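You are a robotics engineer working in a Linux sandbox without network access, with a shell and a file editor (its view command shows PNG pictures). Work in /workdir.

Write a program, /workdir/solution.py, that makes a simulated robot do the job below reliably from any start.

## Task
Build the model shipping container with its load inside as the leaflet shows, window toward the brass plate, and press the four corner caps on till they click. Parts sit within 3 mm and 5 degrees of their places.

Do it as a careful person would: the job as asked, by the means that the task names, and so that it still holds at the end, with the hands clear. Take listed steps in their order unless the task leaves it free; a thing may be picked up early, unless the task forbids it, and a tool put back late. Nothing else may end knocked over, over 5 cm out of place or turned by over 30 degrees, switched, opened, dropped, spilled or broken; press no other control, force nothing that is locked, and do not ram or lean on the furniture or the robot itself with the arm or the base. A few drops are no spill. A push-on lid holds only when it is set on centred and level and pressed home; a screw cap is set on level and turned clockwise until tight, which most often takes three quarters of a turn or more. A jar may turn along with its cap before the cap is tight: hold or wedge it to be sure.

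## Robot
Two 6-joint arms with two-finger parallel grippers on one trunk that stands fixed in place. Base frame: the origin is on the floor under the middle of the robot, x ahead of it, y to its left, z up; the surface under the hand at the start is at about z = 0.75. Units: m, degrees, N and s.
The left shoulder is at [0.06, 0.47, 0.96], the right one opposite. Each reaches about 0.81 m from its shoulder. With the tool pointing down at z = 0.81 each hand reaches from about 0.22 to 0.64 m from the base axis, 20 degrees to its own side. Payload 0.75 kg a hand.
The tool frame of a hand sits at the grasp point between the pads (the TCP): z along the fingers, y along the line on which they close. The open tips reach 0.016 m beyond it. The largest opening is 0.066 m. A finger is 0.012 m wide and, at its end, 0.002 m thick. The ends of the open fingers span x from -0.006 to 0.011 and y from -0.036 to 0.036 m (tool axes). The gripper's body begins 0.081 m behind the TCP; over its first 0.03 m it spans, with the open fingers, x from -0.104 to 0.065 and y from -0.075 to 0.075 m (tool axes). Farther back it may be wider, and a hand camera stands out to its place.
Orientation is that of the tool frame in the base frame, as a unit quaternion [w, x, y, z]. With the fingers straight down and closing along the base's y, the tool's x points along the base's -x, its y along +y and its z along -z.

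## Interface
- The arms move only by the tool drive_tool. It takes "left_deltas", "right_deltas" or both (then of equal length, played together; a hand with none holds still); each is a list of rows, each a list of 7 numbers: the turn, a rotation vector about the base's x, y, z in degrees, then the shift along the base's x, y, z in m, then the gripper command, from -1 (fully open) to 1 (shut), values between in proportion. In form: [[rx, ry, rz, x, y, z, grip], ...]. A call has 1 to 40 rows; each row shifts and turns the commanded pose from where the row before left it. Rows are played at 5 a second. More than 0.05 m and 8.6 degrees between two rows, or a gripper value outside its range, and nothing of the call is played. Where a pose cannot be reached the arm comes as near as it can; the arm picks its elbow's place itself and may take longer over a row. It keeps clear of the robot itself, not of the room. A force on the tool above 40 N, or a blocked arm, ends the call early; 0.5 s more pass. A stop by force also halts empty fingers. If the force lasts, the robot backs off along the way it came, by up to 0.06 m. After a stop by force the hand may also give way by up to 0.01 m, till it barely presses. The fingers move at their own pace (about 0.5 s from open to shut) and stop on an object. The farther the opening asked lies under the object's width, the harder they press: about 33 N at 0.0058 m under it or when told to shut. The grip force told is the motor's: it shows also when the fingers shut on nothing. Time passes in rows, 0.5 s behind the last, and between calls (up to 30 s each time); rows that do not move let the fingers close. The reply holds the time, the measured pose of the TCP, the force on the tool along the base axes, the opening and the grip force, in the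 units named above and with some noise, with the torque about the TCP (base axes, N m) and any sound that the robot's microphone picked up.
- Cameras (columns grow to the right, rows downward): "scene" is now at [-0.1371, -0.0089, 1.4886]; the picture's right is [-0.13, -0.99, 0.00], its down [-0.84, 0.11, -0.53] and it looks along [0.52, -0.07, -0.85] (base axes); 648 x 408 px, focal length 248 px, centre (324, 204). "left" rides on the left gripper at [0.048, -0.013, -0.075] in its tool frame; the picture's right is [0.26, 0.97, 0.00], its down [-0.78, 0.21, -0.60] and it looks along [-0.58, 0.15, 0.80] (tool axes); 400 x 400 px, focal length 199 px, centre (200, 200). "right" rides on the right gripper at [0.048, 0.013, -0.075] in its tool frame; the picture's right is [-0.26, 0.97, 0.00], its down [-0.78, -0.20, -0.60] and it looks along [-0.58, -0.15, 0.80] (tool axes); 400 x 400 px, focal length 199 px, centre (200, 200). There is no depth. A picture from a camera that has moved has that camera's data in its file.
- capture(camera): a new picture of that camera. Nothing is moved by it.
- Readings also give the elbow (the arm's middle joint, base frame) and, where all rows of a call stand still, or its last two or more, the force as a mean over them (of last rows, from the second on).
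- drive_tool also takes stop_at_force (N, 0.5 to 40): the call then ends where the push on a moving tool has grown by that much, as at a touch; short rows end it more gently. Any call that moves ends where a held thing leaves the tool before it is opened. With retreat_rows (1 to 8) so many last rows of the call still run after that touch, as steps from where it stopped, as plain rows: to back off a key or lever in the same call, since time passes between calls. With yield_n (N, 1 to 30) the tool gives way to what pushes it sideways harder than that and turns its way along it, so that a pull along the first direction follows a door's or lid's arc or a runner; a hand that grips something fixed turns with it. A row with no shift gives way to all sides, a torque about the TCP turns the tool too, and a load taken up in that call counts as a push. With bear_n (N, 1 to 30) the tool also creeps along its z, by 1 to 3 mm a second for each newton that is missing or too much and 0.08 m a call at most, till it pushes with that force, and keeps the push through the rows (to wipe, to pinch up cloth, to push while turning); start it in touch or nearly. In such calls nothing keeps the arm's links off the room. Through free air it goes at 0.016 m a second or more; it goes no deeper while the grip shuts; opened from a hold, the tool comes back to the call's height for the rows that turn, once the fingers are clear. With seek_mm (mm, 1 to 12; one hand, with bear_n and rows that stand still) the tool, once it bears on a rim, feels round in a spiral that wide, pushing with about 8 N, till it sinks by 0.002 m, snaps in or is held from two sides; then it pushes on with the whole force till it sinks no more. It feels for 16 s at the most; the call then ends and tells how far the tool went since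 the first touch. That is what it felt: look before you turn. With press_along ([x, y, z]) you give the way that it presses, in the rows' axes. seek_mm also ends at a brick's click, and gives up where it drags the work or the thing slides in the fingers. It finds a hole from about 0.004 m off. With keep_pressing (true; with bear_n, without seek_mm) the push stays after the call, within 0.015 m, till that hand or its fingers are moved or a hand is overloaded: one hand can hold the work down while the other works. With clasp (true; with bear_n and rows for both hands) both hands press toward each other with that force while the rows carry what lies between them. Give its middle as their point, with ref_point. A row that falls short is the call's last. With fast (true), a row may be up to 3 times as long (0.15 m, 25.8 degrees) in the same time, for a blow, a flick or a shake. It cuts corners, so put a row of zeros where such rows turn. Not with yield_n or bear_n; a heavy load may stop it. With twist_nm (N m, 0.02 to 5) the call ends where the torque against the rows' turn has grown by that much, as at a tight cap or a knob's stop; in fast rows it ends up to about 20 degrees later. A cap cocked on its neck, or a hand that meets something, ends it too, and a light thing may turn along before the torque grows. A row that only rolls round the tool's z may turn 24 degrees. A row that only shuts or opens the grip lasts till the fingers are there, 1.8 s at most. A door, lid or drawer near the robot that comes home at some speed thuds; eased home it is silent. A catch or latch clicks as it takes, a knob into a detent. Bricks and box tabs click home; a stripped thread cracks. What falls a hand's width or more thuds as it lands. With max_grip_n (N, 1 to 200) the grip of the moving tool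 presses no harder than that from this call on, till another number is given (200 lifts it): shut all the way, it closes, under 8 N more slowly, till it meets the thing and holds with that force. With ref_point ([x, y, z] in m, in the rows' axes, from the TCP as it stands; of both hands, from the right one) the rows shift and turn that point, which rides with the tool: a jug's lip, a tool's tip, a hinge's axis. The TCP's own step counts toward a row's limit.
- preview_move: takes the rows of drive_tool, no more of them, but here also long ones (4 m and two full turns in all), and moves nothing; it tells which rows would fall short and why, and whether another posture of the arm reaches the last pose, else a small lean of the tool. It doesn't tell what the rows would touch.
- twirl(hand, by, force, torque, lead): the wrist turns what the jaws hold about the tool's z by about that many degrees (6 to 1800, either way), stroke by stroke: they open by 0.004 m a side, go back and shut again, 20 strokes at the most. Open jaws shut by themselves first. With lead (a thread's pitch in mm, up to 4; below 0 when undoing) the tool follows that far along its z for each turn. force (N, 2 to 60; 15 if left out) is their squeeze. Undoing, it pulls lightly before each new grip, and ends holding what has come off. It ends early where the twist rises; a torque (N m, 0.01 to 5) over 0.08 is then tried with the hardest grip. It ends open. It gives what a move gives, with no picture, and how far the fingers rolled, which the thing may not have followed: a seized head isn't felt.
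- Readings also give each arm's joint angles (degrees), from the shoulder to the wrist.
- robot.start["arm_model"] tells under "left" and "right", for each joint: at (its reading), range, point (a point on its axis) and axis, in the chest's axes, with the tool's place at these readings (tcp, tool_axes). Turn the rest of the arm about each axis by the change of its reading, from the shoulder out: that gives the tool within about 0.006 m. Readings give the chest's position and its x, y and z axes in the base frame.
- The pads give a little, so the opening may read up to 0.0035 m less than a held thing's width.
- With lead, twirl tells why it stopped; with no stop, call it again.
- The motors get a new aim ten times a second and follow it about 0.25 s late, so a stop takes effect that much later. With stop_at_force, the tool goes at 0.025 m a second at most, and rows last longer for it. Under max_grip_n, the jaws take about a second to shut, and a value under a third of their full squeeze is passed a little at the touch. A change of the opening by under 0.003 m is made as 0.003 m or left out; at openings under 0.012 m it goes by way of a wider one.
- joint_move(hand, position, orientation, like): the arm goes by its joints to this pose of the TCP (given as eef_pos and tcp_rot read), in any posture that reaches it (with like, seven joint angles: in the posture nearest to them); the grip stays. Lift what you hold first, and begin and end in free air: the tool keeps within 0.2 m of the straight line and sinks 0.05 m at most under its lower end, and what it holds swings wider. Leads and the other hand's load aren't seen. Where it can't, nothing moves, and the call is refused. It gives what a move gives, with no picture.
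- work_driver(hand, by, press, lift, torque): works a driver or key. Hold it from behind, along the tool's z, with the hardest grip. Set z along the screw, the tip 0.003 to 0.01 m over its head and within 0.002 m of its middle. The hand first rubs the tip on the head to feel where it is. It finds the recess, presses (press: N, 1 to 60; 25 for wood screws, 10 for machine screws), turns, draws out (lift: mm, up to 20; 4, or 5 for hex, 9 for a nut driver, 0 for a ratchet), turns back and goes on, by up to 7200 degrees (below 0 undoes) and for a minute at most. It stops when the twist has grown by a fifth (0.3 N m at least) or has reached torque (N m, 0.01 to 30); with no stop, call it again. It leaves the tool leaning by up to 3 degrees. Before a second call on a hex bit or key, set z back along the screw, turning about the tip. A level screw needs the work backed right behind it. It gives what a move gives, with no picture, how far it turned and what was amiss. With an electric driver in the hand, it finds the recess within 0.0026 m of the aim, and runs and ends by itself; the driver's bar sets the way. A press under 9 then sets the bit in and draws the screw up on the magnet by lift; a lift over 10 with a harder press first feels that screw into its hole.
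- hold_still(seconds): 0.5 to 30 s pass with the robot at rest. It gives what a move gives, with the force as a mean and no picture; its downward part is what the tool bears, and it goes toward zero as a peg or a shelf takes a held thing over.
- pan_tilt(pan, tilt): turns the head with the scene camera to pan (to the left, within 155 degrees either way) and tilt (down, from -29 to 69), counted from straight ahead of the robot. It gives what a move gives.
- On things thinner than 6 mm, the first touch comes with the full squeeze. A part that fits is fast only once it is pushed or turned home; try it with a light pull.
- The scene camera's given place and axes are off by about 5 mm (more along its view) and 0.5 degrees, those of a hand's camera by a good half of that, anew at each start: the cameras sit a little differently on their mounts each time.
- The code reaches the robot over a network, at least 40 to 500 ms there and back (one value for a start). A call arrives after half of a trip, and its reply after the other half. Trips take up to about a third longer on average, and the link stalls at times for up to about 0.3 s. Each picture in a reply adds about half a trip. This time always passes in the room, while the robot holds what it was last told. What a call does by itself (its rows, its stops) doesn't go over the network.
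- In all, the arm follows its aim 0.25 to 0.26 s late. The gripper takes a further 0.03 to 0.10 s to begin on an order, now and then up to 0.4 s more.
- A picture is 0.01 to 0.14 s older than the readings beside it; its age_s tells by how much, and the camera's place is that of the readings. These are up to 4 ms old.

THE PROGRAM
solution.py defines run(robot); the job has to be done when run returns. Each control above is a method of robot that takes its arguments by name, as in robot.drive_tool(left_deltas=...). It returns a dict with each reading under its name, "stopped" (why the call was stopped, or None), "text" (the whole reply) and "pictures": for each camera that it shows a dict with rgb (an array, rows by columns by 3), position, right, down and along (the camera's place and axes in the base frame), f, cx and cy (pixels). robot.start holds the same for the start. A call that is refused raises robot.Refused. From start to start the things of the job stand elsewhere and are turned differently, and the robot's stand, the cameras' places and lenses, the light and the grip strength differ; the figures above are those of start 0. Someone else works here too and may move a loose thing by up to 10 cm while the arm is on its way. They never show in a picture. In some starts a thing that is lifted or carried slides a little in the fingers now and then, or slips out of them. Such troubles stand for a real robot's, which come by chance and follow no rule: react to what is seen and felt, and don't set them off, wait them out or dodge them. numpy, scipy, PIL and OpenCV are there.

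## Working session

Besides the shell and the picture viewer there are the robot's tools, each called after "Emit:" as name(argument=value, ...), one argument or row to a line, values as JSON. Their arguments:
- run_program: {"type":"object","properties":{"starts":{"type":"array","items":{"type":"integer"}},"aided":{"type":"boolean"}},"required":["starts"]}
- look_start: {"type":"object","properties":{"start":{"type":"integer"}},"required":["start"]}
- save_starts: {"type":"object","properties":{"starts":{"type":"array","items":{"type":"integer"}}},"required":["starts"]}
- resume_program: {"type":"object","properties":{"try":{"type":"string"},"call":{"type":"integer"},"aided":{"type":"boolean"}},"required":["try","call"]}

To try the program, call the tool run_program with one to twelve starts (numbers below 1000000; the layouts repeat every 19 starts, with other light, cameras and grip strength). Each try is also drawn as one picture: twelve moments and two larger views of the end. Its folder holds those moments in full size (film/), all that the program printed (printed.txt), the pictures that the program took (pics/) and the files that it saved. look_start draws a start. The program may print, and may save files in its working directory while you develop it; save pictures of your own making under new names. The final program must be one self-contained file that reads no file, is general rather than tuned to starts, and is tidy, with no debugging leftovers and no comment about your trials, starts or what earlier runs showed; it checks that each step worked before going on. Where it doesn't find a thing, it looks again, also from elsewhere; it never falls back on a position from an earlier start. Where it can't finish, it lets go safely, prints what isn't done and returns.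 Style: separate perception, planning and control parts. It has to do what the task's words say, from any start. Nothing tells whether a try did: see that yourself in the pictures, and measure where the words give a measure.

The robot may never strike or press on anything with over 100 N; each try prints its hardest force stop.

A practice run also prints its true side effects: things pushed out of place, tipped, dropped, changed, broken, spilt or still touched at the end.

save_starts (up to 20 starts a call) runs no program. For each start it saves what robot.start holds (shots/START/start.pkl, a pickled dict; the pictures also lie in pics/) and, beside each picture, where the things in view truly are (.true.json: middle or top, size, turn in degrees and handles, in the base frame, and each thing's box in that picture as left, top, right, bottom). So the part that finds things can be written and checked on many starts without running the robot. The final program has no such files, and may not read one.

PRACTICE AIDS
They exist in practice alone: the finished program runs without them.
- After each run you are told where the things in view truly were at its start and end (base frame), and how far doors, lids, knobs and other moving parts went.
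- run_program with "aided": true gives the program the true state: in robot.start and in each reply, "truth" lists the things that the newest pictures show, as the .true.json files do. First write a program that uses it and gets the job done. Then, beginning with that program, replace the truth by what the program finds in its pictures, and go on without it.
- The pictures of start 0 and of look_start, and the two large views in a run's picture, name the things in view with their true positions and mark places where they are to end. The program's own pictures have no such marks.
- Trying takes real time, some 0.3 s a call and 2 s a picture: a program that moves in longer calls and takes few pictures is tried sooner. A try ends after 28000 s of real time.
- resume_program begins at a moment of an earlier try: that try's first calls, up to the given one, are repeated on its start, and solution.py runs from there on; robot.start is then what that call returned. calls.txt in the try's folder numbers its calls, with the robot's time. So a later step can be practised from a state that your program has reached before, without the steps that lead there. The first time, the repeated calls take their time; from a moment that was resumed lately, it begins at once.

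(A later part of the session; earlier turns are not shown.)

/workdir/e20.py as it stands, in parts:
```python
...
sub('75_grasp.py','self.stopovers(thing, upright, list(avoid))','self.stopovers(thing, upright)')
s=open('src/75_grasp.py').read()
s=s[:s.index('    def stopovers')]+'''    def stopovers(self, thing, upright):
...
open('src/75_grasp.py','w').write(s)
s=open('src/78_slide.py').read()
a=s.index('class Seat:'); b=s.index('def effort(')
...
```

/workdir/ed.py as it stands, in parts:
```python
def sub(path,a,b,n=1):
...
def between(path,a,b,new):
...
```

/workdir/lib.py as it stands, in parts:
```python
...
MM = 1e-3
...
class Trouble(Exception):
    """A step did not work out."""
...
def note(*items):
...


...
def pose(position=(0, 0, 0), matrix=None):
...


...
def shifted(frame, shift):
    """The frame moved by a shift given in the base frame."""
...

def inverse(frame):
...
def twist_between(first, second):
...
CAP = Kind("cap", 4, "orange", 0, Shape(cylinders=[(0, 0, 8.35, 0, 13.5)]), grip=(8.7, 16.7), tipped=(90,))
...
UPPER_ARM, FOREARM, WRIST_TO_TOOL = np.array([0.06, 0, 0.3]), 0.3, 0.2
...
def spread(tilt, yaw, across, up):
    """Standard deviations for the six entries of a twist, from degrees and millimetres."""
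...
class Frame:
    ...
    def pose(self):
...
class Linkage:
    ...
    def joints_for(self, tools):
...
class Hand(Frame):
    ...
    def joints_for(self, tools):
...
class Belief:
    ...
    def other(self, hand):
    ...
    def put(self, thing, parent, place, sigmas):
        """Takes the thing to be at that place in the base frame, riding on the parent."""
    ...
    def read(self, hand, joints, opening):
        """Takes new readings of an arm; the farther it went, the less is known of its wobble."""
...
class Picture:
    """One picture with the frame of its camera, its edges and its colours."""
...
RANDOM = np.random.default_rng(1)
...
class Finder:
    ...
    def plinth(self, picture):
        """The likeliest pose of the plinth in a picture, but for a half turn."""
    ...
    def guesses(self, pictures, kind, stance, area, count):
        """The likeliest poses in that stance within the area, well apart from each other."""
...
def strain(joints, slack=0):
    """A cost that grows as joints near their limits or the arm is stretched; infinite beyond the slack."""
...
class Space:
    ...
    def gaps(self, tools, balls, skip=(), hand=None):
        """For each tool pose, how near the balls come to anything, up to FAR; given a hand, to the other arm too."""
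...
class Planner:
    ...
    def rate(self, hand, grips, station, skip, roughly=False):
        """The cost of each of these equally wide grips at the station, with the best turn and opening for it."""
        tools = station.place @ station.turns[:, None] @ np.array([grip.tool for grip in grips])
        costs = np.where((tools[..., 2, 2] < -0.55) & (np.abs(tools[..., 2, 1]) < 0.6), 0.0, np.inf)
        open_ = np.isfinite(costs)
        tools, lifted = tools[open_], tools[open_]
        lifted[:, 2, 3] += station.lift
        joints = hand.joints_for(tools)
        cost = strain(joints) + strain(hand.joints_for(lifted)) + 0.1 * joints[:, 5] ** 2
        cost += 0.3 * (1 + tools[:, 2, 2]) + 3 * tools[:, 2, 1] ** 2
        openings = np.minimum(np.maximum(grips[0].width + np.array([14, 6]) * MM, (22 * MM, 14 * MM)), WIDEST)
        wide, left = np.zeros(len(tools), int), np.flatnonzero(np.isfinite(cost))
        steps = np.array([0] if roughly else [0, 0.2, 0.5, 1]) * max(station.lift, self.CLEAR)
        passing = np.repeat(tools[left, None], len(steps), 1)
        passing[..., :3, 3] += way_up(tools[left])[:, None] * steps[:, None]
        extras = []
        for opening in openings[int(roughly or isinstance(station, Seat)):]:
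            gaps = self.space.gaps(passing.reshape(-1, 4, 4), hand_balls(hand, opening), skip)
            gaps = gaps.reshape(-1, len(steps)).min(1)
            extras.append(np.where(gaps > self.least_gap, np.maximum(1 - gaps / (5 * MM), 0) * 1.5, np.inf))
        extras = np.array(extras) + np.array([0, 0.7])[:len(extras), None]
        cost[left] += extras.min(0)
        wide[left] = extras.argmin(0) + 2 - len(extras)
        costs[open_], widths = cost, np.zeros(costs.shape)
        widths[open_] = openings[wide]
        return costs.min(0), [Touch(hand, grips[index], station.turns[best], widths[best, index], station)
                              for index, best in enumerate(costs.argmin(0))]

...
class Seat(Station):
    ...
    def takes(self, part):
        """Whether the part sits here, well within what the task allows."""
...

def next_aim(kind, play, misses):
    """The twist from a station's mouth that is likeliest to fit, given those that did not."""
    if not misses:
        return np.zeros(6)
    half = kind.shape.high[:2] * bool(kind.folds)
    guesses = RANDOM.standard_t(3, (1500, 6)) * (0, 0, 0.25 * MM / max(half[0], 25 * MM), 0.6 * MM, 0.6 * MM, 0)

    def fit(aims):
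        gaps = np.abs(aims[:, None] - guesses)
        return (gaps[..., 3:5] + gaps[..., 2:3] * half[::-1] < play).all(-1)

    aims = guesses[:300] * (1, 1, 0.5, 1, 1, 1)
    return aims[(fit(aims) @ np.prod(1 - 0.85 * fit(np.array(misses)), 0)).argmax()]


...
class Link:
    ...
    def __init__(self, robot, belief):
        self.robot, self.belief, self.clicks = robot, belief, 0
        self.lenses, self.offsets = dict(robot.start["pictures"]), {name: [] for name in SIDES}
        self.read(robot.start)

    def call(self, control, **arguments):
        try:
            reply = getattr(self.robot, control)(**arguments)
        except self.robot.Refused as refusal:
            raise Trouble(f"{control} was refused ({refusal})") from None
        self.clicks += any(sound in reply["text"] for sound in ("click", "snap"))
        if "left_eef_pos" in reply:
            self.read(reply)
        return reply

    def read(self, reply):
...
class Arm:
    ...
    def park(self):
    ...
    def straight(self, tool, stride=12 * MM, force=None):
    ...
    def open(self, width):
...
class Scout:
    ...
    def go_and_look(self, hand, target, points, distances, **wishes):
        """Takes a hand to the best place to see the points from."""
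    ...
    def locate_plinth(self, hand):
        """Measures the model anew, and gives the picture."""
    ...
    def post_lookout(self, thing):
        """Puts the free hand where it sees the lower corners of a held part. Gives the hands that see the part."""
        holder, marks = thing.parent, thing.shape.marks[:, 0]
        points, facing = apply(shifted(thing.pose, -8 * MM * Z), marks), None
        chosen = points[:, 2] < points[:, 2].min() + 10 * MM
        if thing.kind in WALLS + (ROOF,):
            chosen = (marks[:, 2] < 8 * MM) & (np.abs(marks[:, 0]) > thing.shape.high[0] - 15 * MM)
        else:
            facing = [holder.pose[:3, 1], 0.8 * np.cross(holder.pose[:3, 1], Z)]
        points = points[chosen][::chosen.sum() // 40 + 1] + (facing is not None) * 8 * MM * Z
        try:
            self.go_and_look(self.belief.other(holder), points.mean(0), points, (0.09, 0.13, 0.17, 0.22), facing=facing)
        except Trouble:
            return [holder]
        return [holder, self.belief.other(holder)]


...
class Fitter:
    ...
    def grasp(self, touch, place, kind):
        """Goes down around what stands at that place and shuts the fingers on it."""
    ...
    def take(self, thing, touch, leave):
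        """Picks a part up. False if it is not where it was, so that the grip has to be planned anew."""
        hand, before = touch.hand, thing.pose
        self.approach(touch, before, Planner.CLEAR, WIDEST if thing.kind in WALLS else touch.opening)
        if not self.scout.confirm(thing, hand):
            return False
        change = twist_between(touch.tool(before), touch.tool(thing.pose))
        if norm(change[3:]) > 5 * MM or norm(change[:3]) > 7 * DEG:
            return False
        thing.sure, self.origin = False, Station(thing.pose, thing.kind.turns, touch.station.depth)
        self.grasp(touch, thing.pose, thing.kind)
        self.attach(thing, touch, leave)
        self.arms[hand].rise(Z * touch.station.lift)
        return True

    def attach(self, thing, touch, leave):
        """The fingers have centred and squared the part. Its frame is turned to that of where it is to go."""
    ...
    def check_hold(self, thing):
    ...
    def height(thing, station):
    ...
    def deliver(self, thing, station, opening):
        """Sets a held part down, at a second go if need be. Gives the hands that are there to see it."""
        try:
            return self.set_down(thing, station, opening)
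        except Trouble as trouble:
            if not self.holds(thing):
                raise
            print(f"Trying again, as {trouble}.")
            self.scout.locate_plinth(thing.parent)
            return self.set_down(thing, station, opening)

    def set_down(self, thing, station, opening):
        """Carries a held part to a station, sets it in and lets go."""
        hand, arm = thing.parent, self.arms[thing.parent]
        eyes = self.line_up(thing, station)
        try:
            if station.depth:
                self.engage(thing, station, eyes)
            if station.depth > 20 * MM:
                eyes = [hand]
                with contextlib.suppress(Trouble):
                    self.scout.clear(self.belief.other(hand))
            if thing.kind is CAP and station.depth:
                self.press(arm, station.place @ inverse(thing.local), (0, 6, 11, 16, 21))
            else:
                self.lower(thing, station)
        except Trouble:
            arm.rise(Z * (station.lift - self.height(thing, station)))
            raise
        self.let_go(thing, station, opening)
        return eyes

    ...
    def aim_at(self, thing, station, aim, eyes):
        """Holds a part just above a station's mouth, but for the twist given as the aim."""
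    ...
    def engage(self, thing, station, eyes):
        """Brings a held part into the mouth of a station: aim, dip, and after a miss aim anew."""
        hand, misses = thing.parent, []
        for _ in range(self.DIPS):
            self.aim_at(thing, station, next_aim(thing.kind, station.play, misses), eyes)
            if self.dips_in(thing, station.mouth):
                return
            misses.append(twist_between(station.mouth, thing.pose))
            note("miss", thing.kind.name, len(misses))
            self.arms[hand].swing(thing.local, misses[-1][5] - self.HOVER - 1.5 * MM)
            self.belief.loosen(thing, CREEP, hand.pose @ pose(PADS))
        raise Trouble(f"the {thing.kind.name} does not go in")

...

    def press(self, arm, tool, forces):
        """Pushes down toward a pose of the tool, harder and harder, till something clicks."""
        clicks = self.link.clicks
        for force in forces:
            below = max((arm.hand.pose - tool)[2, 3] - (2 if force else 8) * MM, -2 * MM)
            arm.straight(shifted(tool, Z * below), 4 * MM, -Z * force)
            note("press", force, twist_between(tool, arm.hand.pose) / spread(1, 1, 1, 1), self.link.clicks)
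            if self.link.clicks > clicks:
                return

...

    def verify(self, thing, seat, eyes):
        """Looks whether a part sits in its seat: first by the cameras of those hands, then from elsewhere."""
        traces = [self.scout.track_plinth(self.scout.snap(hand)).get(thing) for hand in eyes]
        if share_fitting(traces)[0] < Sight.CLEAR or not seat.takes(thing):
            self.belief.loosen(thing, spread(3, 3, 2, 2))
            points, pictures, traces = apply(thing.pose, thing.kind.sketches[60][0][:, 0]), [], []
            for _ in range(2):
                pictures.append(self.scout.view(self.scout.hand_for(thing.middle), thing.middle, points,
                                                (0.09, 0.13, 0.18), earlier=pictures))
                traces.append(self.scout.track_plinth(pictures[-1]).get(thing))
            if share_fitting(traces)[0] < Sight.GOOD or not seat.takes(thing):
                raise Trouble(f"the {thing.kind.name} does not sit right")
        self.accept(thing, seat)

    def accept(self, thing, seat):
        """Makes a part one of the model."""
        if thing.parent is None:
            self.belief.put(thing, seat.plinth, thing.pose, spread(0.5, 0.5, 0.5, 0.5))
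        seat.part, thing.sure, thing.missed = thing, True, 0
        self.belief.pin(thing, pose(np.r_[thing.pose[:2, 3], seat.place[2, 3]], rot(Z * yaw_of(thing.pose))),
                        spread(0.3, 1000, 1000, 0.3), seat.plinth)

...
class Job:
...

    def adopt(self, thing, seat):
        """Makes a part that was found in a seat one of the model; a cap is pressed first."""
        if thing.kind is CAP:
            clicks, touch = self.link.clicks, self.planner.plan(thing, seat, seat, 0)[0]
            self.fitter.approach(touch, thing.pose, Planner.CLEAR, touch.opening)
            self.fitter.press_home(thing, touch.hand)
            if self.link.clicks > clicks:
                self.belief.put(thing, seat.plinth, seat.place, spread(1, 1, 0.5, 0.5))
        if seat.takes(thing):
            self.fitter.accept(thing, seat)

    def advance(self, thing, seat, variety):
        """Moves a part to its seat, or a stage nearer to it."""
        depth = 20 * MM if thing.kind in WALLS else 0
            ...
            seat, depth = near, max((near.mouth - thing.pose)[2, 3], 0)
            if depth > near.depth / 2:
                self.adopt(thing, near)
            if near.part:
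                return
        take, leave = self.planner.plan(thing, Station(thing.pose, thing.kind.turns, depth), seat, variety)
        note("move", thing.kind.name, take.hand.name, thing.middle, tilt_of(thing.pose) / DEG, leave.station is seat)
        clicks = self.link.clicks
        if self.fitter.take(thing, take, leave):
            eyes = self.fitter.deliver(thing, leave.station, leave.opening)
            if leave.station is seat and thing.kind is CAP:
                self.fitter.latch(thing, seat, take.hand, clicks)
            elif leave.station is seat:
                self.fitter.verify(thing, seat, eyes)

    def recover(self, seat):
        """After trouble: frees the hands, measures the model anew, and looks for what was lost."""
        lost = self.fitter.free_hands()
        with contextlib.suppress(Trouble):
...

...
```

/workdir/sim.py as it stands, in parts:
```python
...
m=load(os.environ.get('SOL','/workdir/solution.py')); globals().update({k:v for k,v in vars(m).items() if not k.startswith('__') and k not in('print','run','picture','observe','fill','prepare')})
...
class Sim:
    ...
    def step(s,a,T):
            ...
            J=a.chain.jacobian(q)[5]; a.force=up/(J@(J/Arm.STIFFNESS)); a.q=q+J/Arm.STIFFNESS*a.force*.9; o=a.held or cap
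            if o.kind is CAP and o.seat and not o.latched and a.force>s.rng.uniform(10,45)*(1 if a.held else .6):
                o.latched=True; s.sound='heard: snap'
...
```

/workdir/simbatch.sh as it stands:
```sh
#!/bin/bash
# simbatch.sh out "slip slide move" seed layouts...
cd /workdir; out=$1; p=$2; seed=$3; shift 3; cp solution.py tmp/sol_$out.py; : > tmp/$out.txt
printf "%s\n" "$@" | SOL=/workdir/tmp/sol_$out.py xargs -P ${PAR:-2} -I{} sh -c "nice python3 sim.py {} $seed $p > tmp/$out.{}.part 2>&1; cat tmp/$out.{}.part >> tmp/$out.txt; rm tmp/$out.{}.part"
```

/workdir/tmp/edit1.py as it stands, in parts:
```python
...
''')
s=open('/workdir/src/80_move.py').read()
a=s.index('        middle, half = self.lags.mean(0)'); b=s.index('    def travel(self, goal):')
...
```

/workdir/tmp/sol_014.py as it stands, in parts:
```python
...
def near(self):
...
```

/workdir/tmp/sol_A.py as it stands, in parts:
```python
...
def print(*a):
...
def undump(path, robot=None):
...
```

```bash
cd /workdir && cat > tmp/d2.py <<'E'
import sys; sys.path.insert(0,'/workdir')
from simdbg import *
job,hand,a,k=m.undump('/workdir/tmp/d1.pkl')
target,points,distances=a
sc=job.scout; V=sc.viewer; sample=Picture(sc.link.lenses[hand.name],hand.camera,hand)
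balls=V.space.balls(hand)
tools=np.vstack([pose(target)@V.turns@pose((0.29*d-26*MM,0,-d)) for d in distances])
joints=hand.joints_for(tools); st=strain(joints)
apart=(tools-job.belief.other(hand).pose)[:,1]@(0,0,-WRIST_TO_TOOL,1)*hand.parent.chain.side
print(target,len(tools),np.isfinite(st).sum(),(apart>.12).sum(),(np.isfinite(st)&(apart>.12)).sum())
ok=np.isfinite(st)&(apart>.12); g=V.space.gaps(tools[ok],balls,hand=hand); print(np.sort(g)[::-1][:20]*1e3)
print(job.belief.other(hand).pose, sc.plinth.pose)
print(np.c_[tools[ok][:,:3,3],tools[ok][:,:3,2],g*1e3][:40])
E
python3 tmp/d2.py
```

```text
[ 0.35 -0.16  0.8 ] 1200 203 30 30
[ 23.87  20.59  14.93  14.7    5.35  -1.39 -15.74 -16.02 -16.08 -18.12 -19.43 -19.91 -20.58 -20.68 -22.68 -23.99 -24.2  -27.73 -28.81 -29.62]
[[-0.08  0.99  0.09  0.35]
 [ 0.66  0.12 -0.74 -0.15]
 [-0.75 -0.   -0.66  0.85]
 [ 0.    0.    0.    1.  ]] [[ 0.12  0.99 -0.    0.34]
 [-0.99  0.12 -0.   -0.09]
 [-0.    0.    1.    0.75]
 [ 0.    0.    0.    1.  ]]
[[  0.36  -0.04   0.87  -0.    -0.82  -0.57 -53.92]
 [  0.35  -0.04   0.87  -0.    -0.82  -0.57 -52.81]
 [  0.35  -0.04   0.87  -0.    -0.82  -0.57 -22.68]
 [  0.33  -0.02   0.9   -0.    -0.82  -0.57 -31.15]
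 [  0.33  -0.02   0.91  -0.    -0.82  -0.57 -46.72]
 [  0.34  -0.03   0.92  -0.    -0.82  -0.57 -29.62]
 [  0.35  -0.03   0.92  -0.    -0.82  -0.57 -32.46]
 [  0.36  -0.03   0.92  -0.    -0.82  -0.57 -42.47]
 [  0.37  -0.02   0.91  -0.    -0.82  -0.57 -29.9 ]
 [  0.38  -0.02   0.9   -0.    -0.82  -0.57 -20.68]
 [  0.37  -0.01   0.89  -0.    -0.82  -0.57 -16.08]
 [  0.36  -0.01   0.88  -0.    -0.82  -0.57 -16.02]
 [  0.35  -0.     0.88  -0.    -0.82  -0.57 -18.12]
 [  0.34  -0.01   0.88  -0.    -0.82  -0.57 -19.43]
 [  0.33  -0.01   0.89  -0.    -0.82  -0.57 -24.2 ]
 [  0.37   0.     0.96  -0.    -0.62  -0.79 -20.58]
 [  0.35   0.01   0.95  -0.    -0.62  -0.79 -28.81]
 [  0.33   0.     0.96  -0.    -0.62  -0.79 -23.99]
 [  0.31   0.02   0.93  -0.    -0.82  -0.57 -19.91]
 [  0.32   0.01   0.94  -0.    -0.82  -0.57 -36.66]
 [  0.33   0.01   0.96  -0.    -0.82  -0.57 -27.73]
 [  0.35   0.     0.96  -0.    -0.82  -0.57 -33.91]
 [  0.37   0.01   0.96  -0.    -0.82  -0.57 -32.3 ]
 [  0.39   0.01   0.94  -0.    -0.82  -0.57 -15.74]
 [  0.39   0.02   0.93  -0.    -0.82  -0.57   5.35]
 [  0.39   0.03   0.91  -0.    -0.82  -0.57  14.93]
 [  0.37   0.04   0.9   -0.    -0.82  -0.57  23.87]
 [  0.35   0.05   0.9   -0.    -0.82  -0.57  14.7 ]
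 [  0.33   0.04   0.9   -0.    -0.82  -0.57  20.59]
 [  0.32   0.03   0.91  -0.    -0.82  -0.57  -1.39]]
```

```bash
cd /workdir && cat > tmp/e1.py <<'E'
import sys; sys.path.insert(0,'/workdir')
from ed import *
f='src/90_fit.py'
between(f,'    def press(self, arm, tool, forces):','    def verify(self','''    def press(self, cap, seat):
        """Pushes a held cap down its rod, harder and harder, till it clicks."""
        for force in 0, 6, 11, 16, 21, 26:
            goal = max(self.height(cap, seat) - (2 if force else 8) * MM, -2 * MM)
            self.arms[cap.parent].straight(shifted(seat.place, Z * goal) @ inverse(cap.local), 4 * MM, -Z * force)
            note("press", force, twist_between(seat.place, cap.pose) / spread(1, 1, 1, 1), self.link.clicked)
            if self.link.clicked:
                return
            self.check_hold(cap)
            if self.height(cap, seat) < -3 * MM:
                break
        raise Trouble("the cap does not click")

''')
sub(f,'''            if thing.kind is CAP and station.depth:
                self.press(arm, station.place @ inverse(thing.local), (0, 6, 11, 16, 21))
''','''            if thing.kind is CAP and isinstance(station, Seat):
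                self.press(thing, station)
''')
sub(f,'''        self.grasp(touch, thing.pose, thing.kind)
        self.attach(thing, touch, leave)
''','''        self.grasp(touch, thing.pose, thing.kind)
        self.attach(thing, touch, leave)
        self.link.clicked = False
''')
sub(f,'''            print(f"Trying again, as {trouble}.")
            self.scout.locate_plinth(thing.parent)
''','''            print(f"Trying again, as {trouble}.")
            self.arms[thing.parent].park()
            self.scout.locate_plinth(thing.parent)
''')
sub(f,'''        seat.part, thing.sure, thing.missed = thing, True, 0
''','''        seat.part, thing.sure, thing.missed, self.link.clicked = thing, True, 0, False
''')
sub(f,'''next_aim(thing.kind, station.play, misses), eyes)''','''next_aim(thing.kind, station.play, misses, self.belief.doubt(thing, plinth)), eyes)''')
sub(f,'''        hand, misses = thing.parent, []
        for _ in range(self.DIPS):
            self.aim_at(thing, station, next_aim(thing.kind, station.play, misses, self.belief.doubt(thing, plinth)), eyes)
''','''        hand, misses = thing.parent, []
        for _ in range(self.DIPS):
            doubt = self.belief.doubt(thing, self.scout.plinth)
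            self.aim_at(thing, station, next_aim(thing.kind, station.play, misses, doubt), eyes)
''')
f='src/78_slide.py'
sub(f,'''def next_aim(kind, play, misses):
    """The twist from a station's mouth that is likeliest to fit, given those that did not."""''','''def next_aim(kind, play, misses, doubt):
    """The twist from a station's mouth that is likeliest to fit, given those that did not and the filter's doubt."""''')
sub(f,''' 0.6 * MM, 0.6 * MM, 0)
''',''' 0.6 * MM, 0.6 * MM, 0)
    guesses[:, 3:5] += RANDOM.multivariate_normal((0, 0), doubt[3:5, 3:5], len(guesses), check_valid="ignore")
''')
f='src/80_move.py'
sub(f,'''self.robot, self.belief, self.clicks = robot, belief, 0''','''self.robot, self.belief, self.clicked = robot, belief, False''')
sub(f,'''self.clicks += any(''','''self.clicked |= any(''')
f='src/95_job.py'
between(f,'    def adopt(self, thing, seat):','    def advance(self','')
between(f,'            if depth > near.depth / 2:','        take, leave = self.planner.plan','''            if (thing.kind is not CAP or self.link.clicked) and near.takes(thing):
                self.fitter.accept(thing, near)
                return
''')
between(f,'        clicks = self.link.clicks\n','    def recover(self','''        if self.fitter.take(thing, take, leave):
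            eyes = self.fitter.deliver(thing, leave.station, leave.opening)
            if leave.station is seat and thing.kind is CAP:
                self.belief.put(thing, seat.plinth, seat.place, spread(1, 1, 0.5, 0.5))
                self.fitter.accept(thing, seat)
            elif leave.station is seat:
                self.fitter.verify(thing, seat, eyes)

''')
sub(f,'''"""Moves a part to its seat, or a stage nearer to it."""''','''"""Moves a part to its seat, or a stage nearer to it, unless it has fallen into one."""''')
f='src/85_scout.py'
sub(f,'''            self.go_and_look(self.belief.other(holder), points.mean(0), points, (0.09, 0.13, 0.17, 0.22), facing=facing)
''','''            self.go_and_look(self.belief.other(holder), points.mean(0), points, (0.09, 0.13, 0.17, 0.22, 0.28, 0.35),
                             facing=facing)
''')
f='src/75_grasp.py'
sub(f,'''        cost += 0.3 * (1 + tools[:, 2, 2]) + 3 * tools[:, 2, 1] ** 2
''','''        cost += 0.3 * (1 + tools[:, 2, 2]) + 3 * tools[:, 2, 1] ** 2
        cost += 4 * np.maximum(tools[:, 1, 2] * hand.parent.chain.side, 0) ** 2 * isinstance(station, Seat)
''')
E
python3 tmp/e1.py && ./build.sh dev && python3 lint.py lib.py; grep -n "clicks" lib.py; cat src/60_sight.py src/55_search.py
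```

```text
1958:        self.robot, self.belief, self.clicks = robot, belief, 0
1967:        self.clicks += any(sound in reply["text"] for sound in ("click", "snap"))
2657:        """Pushes down toward a pose of the tool, harder and harder, till something clicks."""
2658:        clicks = self.link.clicks
2662:            note("press", force, twist_between(tool, arm.hand.pose) / spread(1, 1, 1, 1), self.link.clicks)
2663:            if self.link.clicks > clicks:
2679:    def latch(self, cap, seat, hand, clicks):
2680:        """Sees to it that a cap which was let go has clicked since there were so many clicks."""
2681:        if self.link.clicks == clicks:
2683:        if self.link.clicks == clicks:
2786:            clicks, touch = self.link.clicks, self.planner.plan(thing, seat, seat, 0)[0]
2789:            if self.link.clicks > clicks:
2806:        clicks = self.link.clicks
2810:                self.fitter.latch(thing, seat, take.hand, clicks)


# How far a held thing may creep or slide, as twists about the middle of the pads.
CREEP = np.array([0.3 * DEG, 1 * DEG, 0.3 * DEG, 0.6 * MM, 0.2 * MM, 0.6 * MM])
SLIDE = np.array([0.5 * DEG, 10 * DEG, 0.5 * DEG, 4 * MM, 0.2 * MM, 4 * MM])


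def share_fitting(traces):
    """The share of the traces' points that lie on edges of their pictures, and how many points there are."""
    fits, sizes = np.array([(0, 3)] + [(trace.fit, len(trace.points)) for trace in traces if trace]).T
    return fits @ sizes / sizes.sum(), sizes.sum()


class Sight:
    """Brings pictures into the belief."""

    GOOD, CLEAR = 0.45, 0.62

    def __init__(self, belief):
        self.belief, self.whites, self.bar = belief, {}, self.GOOD

    @contextlib.contextmanager
    def being_strict(self):
        self.bar = self.CLEAR
        yield
        self.bar = self.GOOD

    def picture(self, data, hand=None):
        if hand:
            camera = hand.camera
        else:
            camera = self.belief.enter(Frame(None, camera_pose(data)), spread(0.6, 0.6, 5, 8))
        picture = Picture(data, camera, hand)
        tints = self.whites.setdefault(hand, [])
        if len(tints) < 5 and picture.table_tint() is not None:
            tints.append(picture.table_tint())
        picture.white = np.median(tints, 0) if tints else np.array([-0.05, -0.15, -0.5])
        return picture

    def place(self, picture):
        """Brings the pose of an earlier picture up to date with what is known of the arm."""
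        hand = picture.hand
        picture.mask_fingers()
        picture.pose = hand.parent.pose_at(picture.joints) @ hand.camera.local if hand else picture.camera.pose

    def refine(self, thing, pictures):
        """Fits one thing to these pictures. Gives the share of its visible edges that they show."""
        return share_fitting([self.observe(picture, [thing]).get(thing) for picture in pictures])[0]

    def traces(self, picture, things):
        picture.pose = picture.camera.pose
        near = [thing for thing in things if picture.covers(thing.middle[None], thing.shape.radius)[0]]
        bodies = self.belief.bodies(picture.hand)
        traces = [Trace(picture, thing, bodies) for thing in near]
        traces = [trace for trace in traces if len(trace.points) >= 6]
        if traces:
            mark_crowded(traces)
        return traces

    def blur_of(self, trace):
        """By how many pixels the trace may be off."""
        doubt = self.belief.doubt(trace.thing, trace.picture.camera)
        return np.sqrt(np.percentile(((trace.rows @ doubt) * trace.rows).sum(1), 85))

    def absorb(self, picture, things, hints=()):
        """Updates the belief by those of the things that fit the picture. Gives the traces of all."""
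        belief, traces = self.belief, []
        saved = belief.save()

        def measure(step):
            picture.pose = picture.camera.pose
            if step == 0:
                traces[:] = self.traces(picture, things)
            return [trace.measure((3.0, 2.5, 2.0, 1.5, 1.5)[step]) for trace in traces]

        belief.update(picture.camera, measure, 5, hints)
        picture.pose = picture.camera.pose
        poor = [trace for trace in traces if trace.fit < self.bar]
        if poor or not traces:
            belief.restore(saved)
            rest = [trace.thing for trace in traces if trace not in poor]
            return poor + (self.absorb(picture, rest, [hint for hint in hints if hint[0] in rest]) if rest else [])
        return traces

    def seek(self, trace):
        """Searches as far around a thing as it is in doubt, then absorbs it."""
        thing, picture, blur = trace.thing, trace.picture, self.blur_of(trace)
        root = root_of(self.belief.doubt(thing, picture.camera))
        place, _ = anneal([picture], thing.kind, thing.pose, 1.2 * root, blur / 1.5, 150 if blur < 6 else 500)
        return self.absorb(picture, [thing], [(thing, twist_between(thing.pose, place))])

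    def follow(self, thing, pictures, pads):
        """Absorbs pictures of a held thing, after trying whether they fit better if it has slid on the pads."""
        belief, outcomes = self.belief, []
        slide, saved = adjoint(inverse(thing.pose) @ pads) * SLIDE, belief.save()
        doubt = belief.doubt(thing, thing.parent) + slide @ slide.T
        for slid in False, True:
            if slid:
                place = anneal(pictures, thing.kind, thing.pose, root_of(doubt), 6, 400)[0]
                belief.put(thing, thing.parent, place, np.zeros(6))
                belief.loosen(thing, 1.5 * CREEP, pads)
            fit = self.refine(thing, pictures)
            worth = fit + merit(pictures, thing.kind, thing.pose[None], 1.6, 200)[0]
            outcomes.append((worth - slid * 0.2 / len(pictures), fit, belief.save()))
            belief.restore(saved)
        note("follow", thing.kind.name, len(pictures), *[np.array(outcome[:2]) for outcome in outcomes])
        belief.restore(max(outcomes, key=lambda outcome: outcome[0])[2])

    def observe(self, picture, things=None):
        """Absorbs a picture. Gives the trace of each thing that should show in it."""
        hand, done = picture.hand, {}
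        picture.mask_fingers()
        if hand:
            now = hand.parent.joints, hand.opening
            self.belief.read(hand, picture.joints, picture.opening)
        left = list(self.belief.things if things is None else things)
        while left:
            traces = self.traces(picture, left)
            sure = [trace.thing for trace in traces if self.blur_of(trace) < 1.5]
            if not traces:
                break
            largest = max(traces, key=lambda trace: len(trace.points) * trace.thing.shape.radius)
            taken = sure if largest.thing in sure else [largest.thing]
            done.update({trace.thing: trace for trace in
                         (self.absorb(picture, sure) if largest.thing in sure else self.seek(largest))})
            left = [trace.thing for trace in traces if trace.thing not in taken]
        picture.pose = picture.camera.pose
        if hand:
            self.belief.read(hand, *now)
        return done


def camera_pose(data):
    axes = np.array([data["right"], data["down"], data["along"]], float).T
    return pose(data["position"], Rotation.from_matrix(axes).as_matrix())


# ======================================================================================
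# Perception: searching pictures for the pose of a thing
# ======================================================================================

RANDOM = np.random.default_rng(1)


def judge(picture, kind, poses, blur, count):
    """For each pose, sums of evidence and of weight: edges, colour inside, colour just outside."""
    marks, outline_only = kind.sketches[count]
    points, tangents, first, second = np.float32(marks).transpose(1, 0, 2)
    views = np.float32(inverse(picture.pose) @ poses)
    turns, shifts = views[:, :3, :3].transpose(1, 0, 2).reshape(-1, 3), views[:, :3, 3].T[..., None]
    eyes = -np.einsum("nij,ni->nj", views[:, :3, :3], views[:, :3, 3])
    width, height = picture.size

    def land(local):
        x, y, z = (turns @ np.float32(local).T).reshape(3, len(poses), -1) + shifts
        near = 1 / np.maximum(z, 0.01)
        x, y = x * near, y * near
        column = (x * picture.focal + float(picture.centre[0] + 0.5)).clip(0, width - 1).astype(np.int32)
        row = (y * picture.focal + float(picture.centre[1] + 0.5)).clip(0, height - 1).astype(np.int32)
        index = row * int(width) + column
        return x, y, near, index, picture.free.take(index) * (z > 0.02)

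    fronts = [eyes @ normals.T > (points * normals).sum(1) for normals in (first, second)]
    outline = fronts[0] ^ fronts[1]
    x, y, near, index, free = land(points)
    dx, dy, dz = (turns @ tangents.T).reshape(3, len(poses), -1)
    dx, dy = dx - x * dz, dy - y * dz
    length = np.sqrt(dx * dx + dy * dy) + 1e-6
    weight = (outline | (fronts[0] & ~outline_only)) * free * near
    field = picture.ridges(blur).reshape(-1, 2).take(index, 0).astype(np.float32)
    sums = [(weight * (field[..., 0] * (dx * dx - dy * dy) + 2 * field[..., 1] * dx * dy) / length).sum(1) / count,
            (weight * length).sum(1) / count]
    colour = picture.colour(kind.colour)
    for local, chosen in ((kind.filling, 1), (points[::2] + 3 * MM * (first + second)[::2], outline[:, ::2])):
        _, _, near, index, free = land(local)
        weight = chosen * free * near / len(local)
        sums += [(weight * colour.take(index)).sum(1), weight.sum(1)]
    return np.array(sums)


def merit(pictures, kind, poses, blur, count=60):
    """How well each pose of a thing explains the pictures."""
    sums, middles = np.zeros((6, len(poses))), poses[:, :3] @ np.r_[kind.shape.middle, 1]
    for picture in pictures:
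        shown = np.flatnonzero(picture.covers(middles, kind.shape.radius))
        for first in range(0, len(shown), 1500):
            chosen = shown[first:first + 1500]
            sums[:, chosen] += judge(picture, kind, poses[chosen], blur, count)
    edges, inside, outside = sums[::2] / 100 / (sums[1::2] + [[0.4], [0.6], [0.2]])
    return edges + 0.5 * inside - (0 if kind is PALLET else 0.35) * outside


def nudged(start, twists):
    steps = np.tile(np.eye(4), (len(twists), 1, 1))
    steps[:, :3, :3], steps[:, :3, 3] = Rotation.from_rotvec(twists[:, :3]).as_matrix(), twists[:, 3:]
    return start @ steps


def anneal(pictures, kind, start, root, blur, count):
    """The best pose near the start and its merit; root @ root.T is the covariance of the twist to it.

    The steps are measured in pixels and shrink together with the blur of the edges.
    """
    points = kind.sketches[60][0][:, 0]
    probes = nudged(start, np.vstack([np.zeros(6), 0.01 * root.T]))
    moves = []
    for picture in pictures:
        pixels = np.array([picture.project(apply(probe, points)) for probe in probes])
        shown = picture.lookup(picture.free, apply(start, points))[1] > 0
        moves.append((pixels[1:, shown] - pixels[0, shown]).reshape(6, -1) / 0.01)
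    moves = np.hstack(moves)
    squares, directions = np.linalg.eigh(moves @ moves.T / max(moves.shape[1], 1))
    best, steps = np.zeros((1, 6)), np.eye(6)
    levels = [level for level in (6, 4, 2.5) if level <= blur] + [1.6, 1.6, 1, 1, 1]
    for number, level in enumerate(levels):
        noise = RANDOM.standard_normal((count * (1 if number else 3), 6)) @ steps.T
        tries = np.vstack([best, best[np.arange(len(noise)) % len(best)] + noise])
        merits = merit(pictures, kind, nudged(start, tries @ root.T), level, 60 if level > 3 else 200)
        order = np.argsort(0.003 * (tries ** 2).sum(1) - merits)
        best, left = tries[order[:max(3, count // (10 + 3 * number))]], len(levels) - number
        steps = directions / np.sqrt(4 + squares.clip(0) / (level * min(0.5, 0.1 * left)) ** 2)
    return nudge(start, root @ best[0]), merits[order[0]]


def root_of(cov):
    values, vectors = np.linalg.eigh(cov)
    return vectors * np.sqrt(values.clip(0))


def about_middle(kind, sigmas):
    """A root of the covariance for turns about a thing's middle rather than its origin."""
    return adjoint(pose(kind.shape.middle)) @ np.diag(sigmas)Traceback (most recent call last):
  File "/workdir/tmp/e1.py", line 4, in <module>
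    between(f,'    def press(self, arm, tool, forces):','    def verify(self','''    def press(self, cap, seat):
    ~~~~~~~^^^^^^^^^^^^^^^^^^^^^^^^^^^^^^^^^^^^^^^^^^^^^^^^^^^^^^^^^^^^^^^^^^^^^^^^^^^^^^^^^^^^^^^^^^^^^^^^^^^^^
            """Pushes a held cap down its rod, harder and harder, till it clicks."""
            ^^^^^^^^^^^^^^^^^^^^^^^^^^^^^^^^^^^^^^^^^^^^^^^^^^^^^^^^^^^^^^^^^^^^^^^^
    ...<10 lines>...
    
    
    ''')
    ^^^^
  File "/workdir/ed.py", line 6, in between
    path='/workdir/src/'+path; s=open(path).read(); i=s.index(a); j=s.index(b,i) if b else len(s)
                                 ~~~~^^^^^^
FileNotFoundError: [Errno 2] No such file or directory: '/workdir/src/src/90_fit.py'
```

```bash
cd /workdir && sed -i "s#f='src/#f='#" tmp/e1.py && python3 - <<'E'
s=open('/workdir/tmp/e1.py').read()
s=s.replace("if (thing.kind is not CAP or self.link.clicked) and near.takes(thing):","if self.link.clicked if thing.kind is CAP else near.takes(thing):")
s+='''
sub('95_job.py',"            if seat.part and seat.part.missed > 2:","            if seat.part and seat.kind is not CAP and seat.part.missed > 2:")
'''
open('/workdir/tmp/e1.py','w').write(s)
E
python3 tmp/e1.py && ./build.sh dev && python3 lint.py lib.py; grep -n "clicks" lib.py; cat src/65_find.py
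```

```text
unused ['run']
unknown attrs ['Refused', 'T', 'append', 'astype', 'clip', 'copy', 'get', 'items', 'max', 'min', 'pop', 'setdefault', 'sum', 'tolist']
2663:        """Pushes a held cap down its rod, harder and harder, till it clicks."""


# ======================================================================================
# Perception: finding the things
# ======================================================================================

def flat_poses(spots, yaws):
    """Level poses at each of the spots with each of the yaws."""
    poses = np.tile(np.eye(4), (len(spots), len(yaws), 1, 1))
    poses[:, :, :3, :3], poses[:, :, :3, 3] = about(2, np.asarray(yaws, float)), np.asarray(spots)[:, None]
    return poses.reshape(-1, 4, 4)


def ground(belief, points, skip=None):
    """The height of what lies under each point: the table, a board, the plinth or a broad part."""
    heights = np.full(len(points), TABLE)
    for thing in belief.things:
        if thing.kind in (BOARD, PLINTH, PALLET, BIN, ROOF) and thing is not skip and thing.pose[2, 2] > 0.995:
            local = apply(inverse(thing.pose), points)[:, :2]
            for low, high in [] if isinstance(thing.parent, Hand) else thing.solid.boxes:
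                if (high - low)[:2].max() > 10 * MM:
                    under = ((local >= low[:2]) & (local <= high[:2])).all(1)
                    heights = np.maximum(heights, under * (thing.pose[2, 3] + high[2]))
    return heights


def overlap(kind, place, other):
    """Which share of a thing at that place would lie inside the other thing."""
    distances = other.solid.distance(apply(inverse(other.pose) @ place, kind.bulk))
    return np.mean(distances < (other.kind in PARTS) * 1.5 * MM)


class Finder:
    """Searches whole pictures for things that are not yet known."""

    AREA = np.mgrid[0.16:0.72:0.005, -0.7:0.66:0.005, TABLE:TABLE + 1].reshape(3, -1).T
    FAINT = 1.1

    def __init__(self, sight):
        self.sight, self.belief, self.seats = sight, sight.belief, []

    def area(self, spots=None, radius=0.0):
        """The points of the table, or those within the radius of one of the spots."""
        area = self.AREA[self.belief.table_room(self.AREA) > -5 * MM]
        return area if spots is None else area[cKDTree(spots[:, :2]).query(area[:, :2])[0] < radius]

    def votes(self, pictures, colour, points, radius):
        """How much the pictures show that colour at each point, where no known thing explains it."""
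        total, weights = np.zeros(len(points)), np.full(len(points), 0.3)
        for picture in pictures:
            shown = np.flatnonzero(picture.covers(points, 0))
            values, seen = picture.lookup(picture.colour(colour), points[shown])
            weight = seen / norm(points[shown] - picture.pose[:3, 3], 1)
            for alike, share in (True, 0), (False, values / 100):
                claimed = np.zeros_like(picture.free)
                for thing in self.belief.things:
                    if thing.kind in PARTS and alike == (thing.kind.colour == colour) and picture.covers(
                            thing.middle[None], radius)[0]:
                        outline = cv2.convexHull(np.int32(picture.project(apply(thing.pose, thing.shape.corners))))
                        cv2.fillConvexPoly(claimed, outline.clip(-9000, 9000), 1)
                weight = weight * np.where(picture.lookup(claimed, points[shown])[0], share, 1)
            total[shown] += weight * values / 100
            weights[shown] += weight
        return total / weights

    def outline_table(self, pictures):
        """Takes the table to be the hull of the largest pale patch at its height."""
        rows = len(np.unique(self.AREA[:, 0]))
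        pale = np.uint8(self.votes(pictures, "table", self.AREA, 0) > 0.55).reshape(rows, -1)
        labels = cv2.connectedComponents(cv2.morphologyEx(pale, cv2.MORPH_OPEN, np.ones((3, 3))))[1].ravel()
        if labels.any():
            patch = self.AREA[labels == np.bincount(labels)[1:].argmax() + 1]
            boards = [apply(board.pose, BOARD.shape.corners) for board in self.belief.all(BOARD)]
            self.belief.table_sides = ConvexHull(np.vstack([patch] + boards)[:, :2]).equations

    def plinth(self, picture):
        """The likeliest pose of the plinth in a picture, but for a half turn."""
        spots = np.mgrid[0.26:0.7:0.008, -0.34:0.29:0.008, TABLE:TABLE + 1].reshape(3, -1).T
        poses, blur = flat_poses(spots, np.arange(0, 180, 6) * DEG), 6 if picture.hand else 2.5
        merits, tries = merit([picture], PLINTH, poses, blur), []
        for _ in range(4):
            start = poses[merits.argmax()]
            tries.append(anneal([picture], PLINTH, start, np.diag(spread(0, 3, 5, 0)), blur, 100))
            merits[norm(poses[:, :3, 3] - start[:3, 3], 1) < 15 * MM] = -1
        note("plinth", *[np.r_[worth, place[:2, 3], yaw_of(place) / DEG] for place, worth in tries])
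        return max(tries, key=lambda item: item[1])[0]

    def wood_middle(self, scene, centre, side):
        """The middle of the wood that shows on one side of the centre."""
        ahead, aside, _ = (self.AREA - centre).T
        points = self.AREA[(np.abs(ahead) < 0.2) & (0.08 < aside * side) & (aside * side < 0.5)]
        weights = self.votes([scene], "wood", points, 0) ** 2 + 1e-3
        return weights @ points / weights.sum()

    def hints(self, scene, kind, count):
        """A few spots, well apart, where a picture of the whole table shows the colour of that kind."""
        spots, found = self.area(), []
        spots[:, 2] = ground(self.belief, spots) + min(kind.width, kind.height) / 2
        votes = self.votes([scene], kind.colour, spots, kind.shape.radius)
        while len(found) < count and votes.max() > 0.3:
            found.append(spots[votes.argmax()])
            votes[norm(spots - found[-1], 1) < 80 * MM] = 0
        return np.array(found)

    def guesses(self, pictures, kind, stance, area, count):
        """The likeliest poses in that stance within the area, well apart from each other."""
        radius, found = kind.shape.radius, []
        spots = np.c_[area[:, :2], ground(self.belief, area)]
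        if kind is BOARD or kind in WALLS:
            spots[:, 2] = TABLE if kind is BOARD else RACK_FLOOR
        votes = self.votes(pictures, kind.cue[0], spots + apply(stance, Z * kind.cue[1]), radius)
        period = 2 * np.pi / kind.folds if kind.folds else 1e-3
        period = period if stance[2, 2] ** 2 > 0.5 else np.pi if kind.reversible or kind is CAP else 2 * np.pi
        yaws = np.linspace(0, period, int(period * min(radius, 0.12) / (7 * MM)) + 1, endpoint=False)
        poses = flat_poses(spots[votes > np.clip(0.7 * votes.max(initial=0), 0.05, 0.45)], yaws) @ stance
        merits = merit(pictures, kind, poses, 6 if kind is BOARD else 2.5)
        middles = poses[:, :3] @ np.r_[kind.shape.middle, 1]
        while len(found) < count and merits.max(initial=0) > 0.2:
            best = merits.argmax()
            clash = any(overlap(kind, poses[best], other) > 0.3 for other in self.belief.things)
            found += [] if clash else [poses[best]]
            merits[norm(middles - middles[best], 1) < (8 * MM if clash else min(0.6 * radius, 20 * MM))] = 0
        return found

    def leanings(self, kind, place):
        """The pose, and one that leans on a board's edge if it lies across one."""
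        middle = apply(place, kind.shape.middle)
        for board in self.belief.all(BOARD):
            local = apply(inverse(board.pose), middle)[:2]
            beyond = np.abs(local) - BOARD.shape.high[:2]
            if -8 * MM < beyond.max() < kind.shape.radius < 50 * MM:
                outward = board.pose[:3, beyond.argmax()] * np.sign(local[beyond.argmax()])
                lifted = np.r_[middle[:2], TABLE + 8 * MM + kind.height / 2]
                return [place, pose(lifted, rot(np.cross(Z, outward) * 21 * DEG)) @ shifted(place, -middle)]
        return [place]

    def best_pictures(self, pictures, kind, place, count):
        points = apply(place, kind.sketches[60][0][:, 0])
        worth = [picture.shows(points).sum() / norm(place[:3, 3] - picture.pose[:3, 3]) for picture in pictures]
        return [pictures[index] for index in np.argsort(worth)[::-1][:count] if worth[index] > 0]

    def candidates(self, pictures, kind, area, count, askew):
        """Poses that fit the pictures, the best first and no two alike, each with its merit."""
        sigmas = spread(0, 2, 6, 0) if kind is BOARD else spread(1, 2, 4, 1) if kind in WALLS else spread(10, 5, 4, 3)
        guesses = [guess for stance in kind.stances for guess in self.guesses(pictures, kind, stance, area, count)]
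        tries, kept = [], []
        for guess in guesses + [seat.place for seat in self.seats if seat.kind is kind and not seat.part]:
            chosen = self.best_pictures(pictures, kind, guess, 8 if kind.shape.radius > 0.1 else 4)
            starts = [(start, sigmas, 50) for start in self.leanings(kind, guess)]
            starts += [(shifted(guess, Z * 5 * MM), spread(22, 15, 5, 6), 200)] * askew
            tries += [anneal(chosen, kind, start, about_middle(kind, doubt), 4, size)[0]
                      for start, doubt, size in starts if chosen]
        merits = merit(pictures, kind, np.array(tries).reshape(-1, 4, 4), 1.6, 200)
        for index in np.argsort(-merits):
            steps = [inverse(place) @ tries[index] for place, _ in kept]
            if not any(norm(apply(step, kind.shape.middle) - kind.shape.middle) < 2.5 * MM and step[2, 2] > 0.99
                       for step in steps):
                kept.append((tries[index], merits[index]))
        return kept

    def enter(self, pictures, kind, place, score):
        """Adds a thing to the belief and fits it to the pictures."""
        thing = self.belief.add(kind, place, spread(0.03, 1, 3, 0.3) if kind is BOARD else spread(2, 2, 1.5, 1.5))
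        thing.worth = score + self.sight.refine(thing, self.best_pictures(pictures, kind, place, 6))
        return thing

    def find(self, pictures, kind, wanted, area, askew=False):
        """Adds up to so many things of that kind to the belief, and gives them; if askew, at any tilt."""
        for picture in pictures:
            self.sight.place(picture)
        rated, found, saved = [], [], self.belief.save()
        for place, score in self.candidates(pictures, kind, area, wanted + (9 if kind is BOARD else 3), askew):
            if len(rated) < 2 * wanted + 4 and self.is_free(kind, place):
                thing = self.enter(pictures, kind, place, score)
                rated.append((thing.worth - 0.08 * (abs(place[2, 2]) < 0.7 or place[2, 2] < 0), place, score))
                self.belief.restore(saved)
        for worth, place, score in sorted(rated, key=lambda item: -item[0]):
            if len(found) < wanted and worth > self.FAINT * (kind is not BOARD) and self.is_free(kind, place):
                found.append(self.enter(pictures, kind, place, score))
                self.settle(found[-1], pictures)
                note("found", kind.name, score, found[-1].worth - score, found[-1].middle, tilt_of(found[-1].pose) / DEG)
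        return found

    def is_free(self, kind, place):
        return all(overlap(kind, place, other) < 0.3 for other in self.belief.things)

    def settle(self, thing, pictures):
        """Tells a thing's top from its bottom, and uses that one which is nearly level must rest flat."""
        kind, upended = thing.kind, pose(Z * thing.kind.height, rot(Y * np.pi))
        if kind is BOARD:
            return
        if thing.pose[2, 2] < 0 if kind.reversible else kind is CAP and self.hole_on_top(thing, pictures):
            self.belief.reframe(thing, upended)
        if not kind.folds and abs(thing.pose[2, 2]) < 0.7:
            self.belief.reframe(thing, turn(Z * np.arctan2(-thing.pose[2, 1], -thing.pose[2, 0])))
        floor = RACK_FLOOR if kind in WALLS else ground(self.belief, thing.middle[None], thing)[0]
        flat = shifted(kind.resting(levelled(thing.pose)), np.r_[thing.middle[:2], floor])
        turned, risen = norm(twist_between(thing.pose, flat)[:3]), abs((thing.pose - flat)[2, 3])
        if turned < (12 if kind is CAP else 6) * DEG and risen < 4 * MM:
            self.belief.pin(thing, flat, spread(1.5 if kind in WALLS else 0.1, 1000, 1000, 0.3))

    @staticmethod
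    def hole_on_top(cap, pictures):
        """Whether the dark spot of a cap's hole shows on the end that is taken for its top."""
        evidence = 0
        ring = np.array([rot(Z * angle)[:, 0] for angle in np.arange(6) * np.pi / 3])
        for picture in pictures:
            eye = apply(inverse(cap.pose), picture.pose[:3, 3])
            sign, end = (1, CAP.height * Z) if eye[2] > 0 else (-1, 0 * Z)
            points = apply(cap.pose, end + np.vstack([0 * Z, ring * MM, ring * 5.5 * MM]))
            reds, seen = picture.lookup(picture.smooth()[..., 0], points)
            if seen.all() and picture.hand:
                evidence += sign * (0.75 - reds[:7].min() / np.median(reds[7:])) * (eye[2] / (eye @ eye)) ** 4
        return evidence > 0

    @staticmethod
    def brass_side(plinth, picture):
        """How strongly a picture says that the brass plate is on the plinth's +y side rather than its -y side."""
        evidence = 0
        for side in -1, 1:
            face = np.array([(x, 66 * side, 6.6) for x in (-30, -15, 0, 15, 30, -115, -100, -85, 85, 100, 115)]) * MM
            sight = apply(inverse(plinth.pose), picture.pose[:3, 3]) - face[2]
            tints, seen = picture.lookup(picture.tints(), apply(plinth.pose, face))
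            pixels = 12 * MM * picture.focal * side * sight[1] / (sight @ sight)
            if pixels > 1.5 and seen[:5].sum() > 2 and seen[5:].sum() > 2:
                yellow = tints[:, 0] - tints[:, 1]
                contrast = np.median(yellow[:5][seen[:5] > 0]) - np.median(yellow[5:][seen[5:] > 0])
                evidence += side * np.clip(contrast - 0.3, -0.3, 0.6) * min(pixels, 5)
        return evidence
```

```bash
cd /workdir && sed -i 's/a.force>s.rng.uniform(10,45)\*(1 if a.held else .6)/a.force>s.rng.uniform(3,14)/' sim.py && time ./simbatch.sh a "0.06 0.1 0.1" 1 14 18 && cat tmp/a.txt
```

```text
== s14_1 OK calls 709 pics 207 clock 1805.0 cpu 128
   c171 MOVED pallet 0.050
   c669 SLIP cap [0.463 0.35  0.792]
   c669 lies [0.484 0.351 0.769] 0.000
   c670 Trouble: the left arm was stopped (the held thing left the tool).
== s18_1 OK calls 665 pics 190 clock 1664.9 cpu 141
   c592 MOVED cap 0.072
real	2m22.746s
user	4m26.464s
sys	0m3.057s
```

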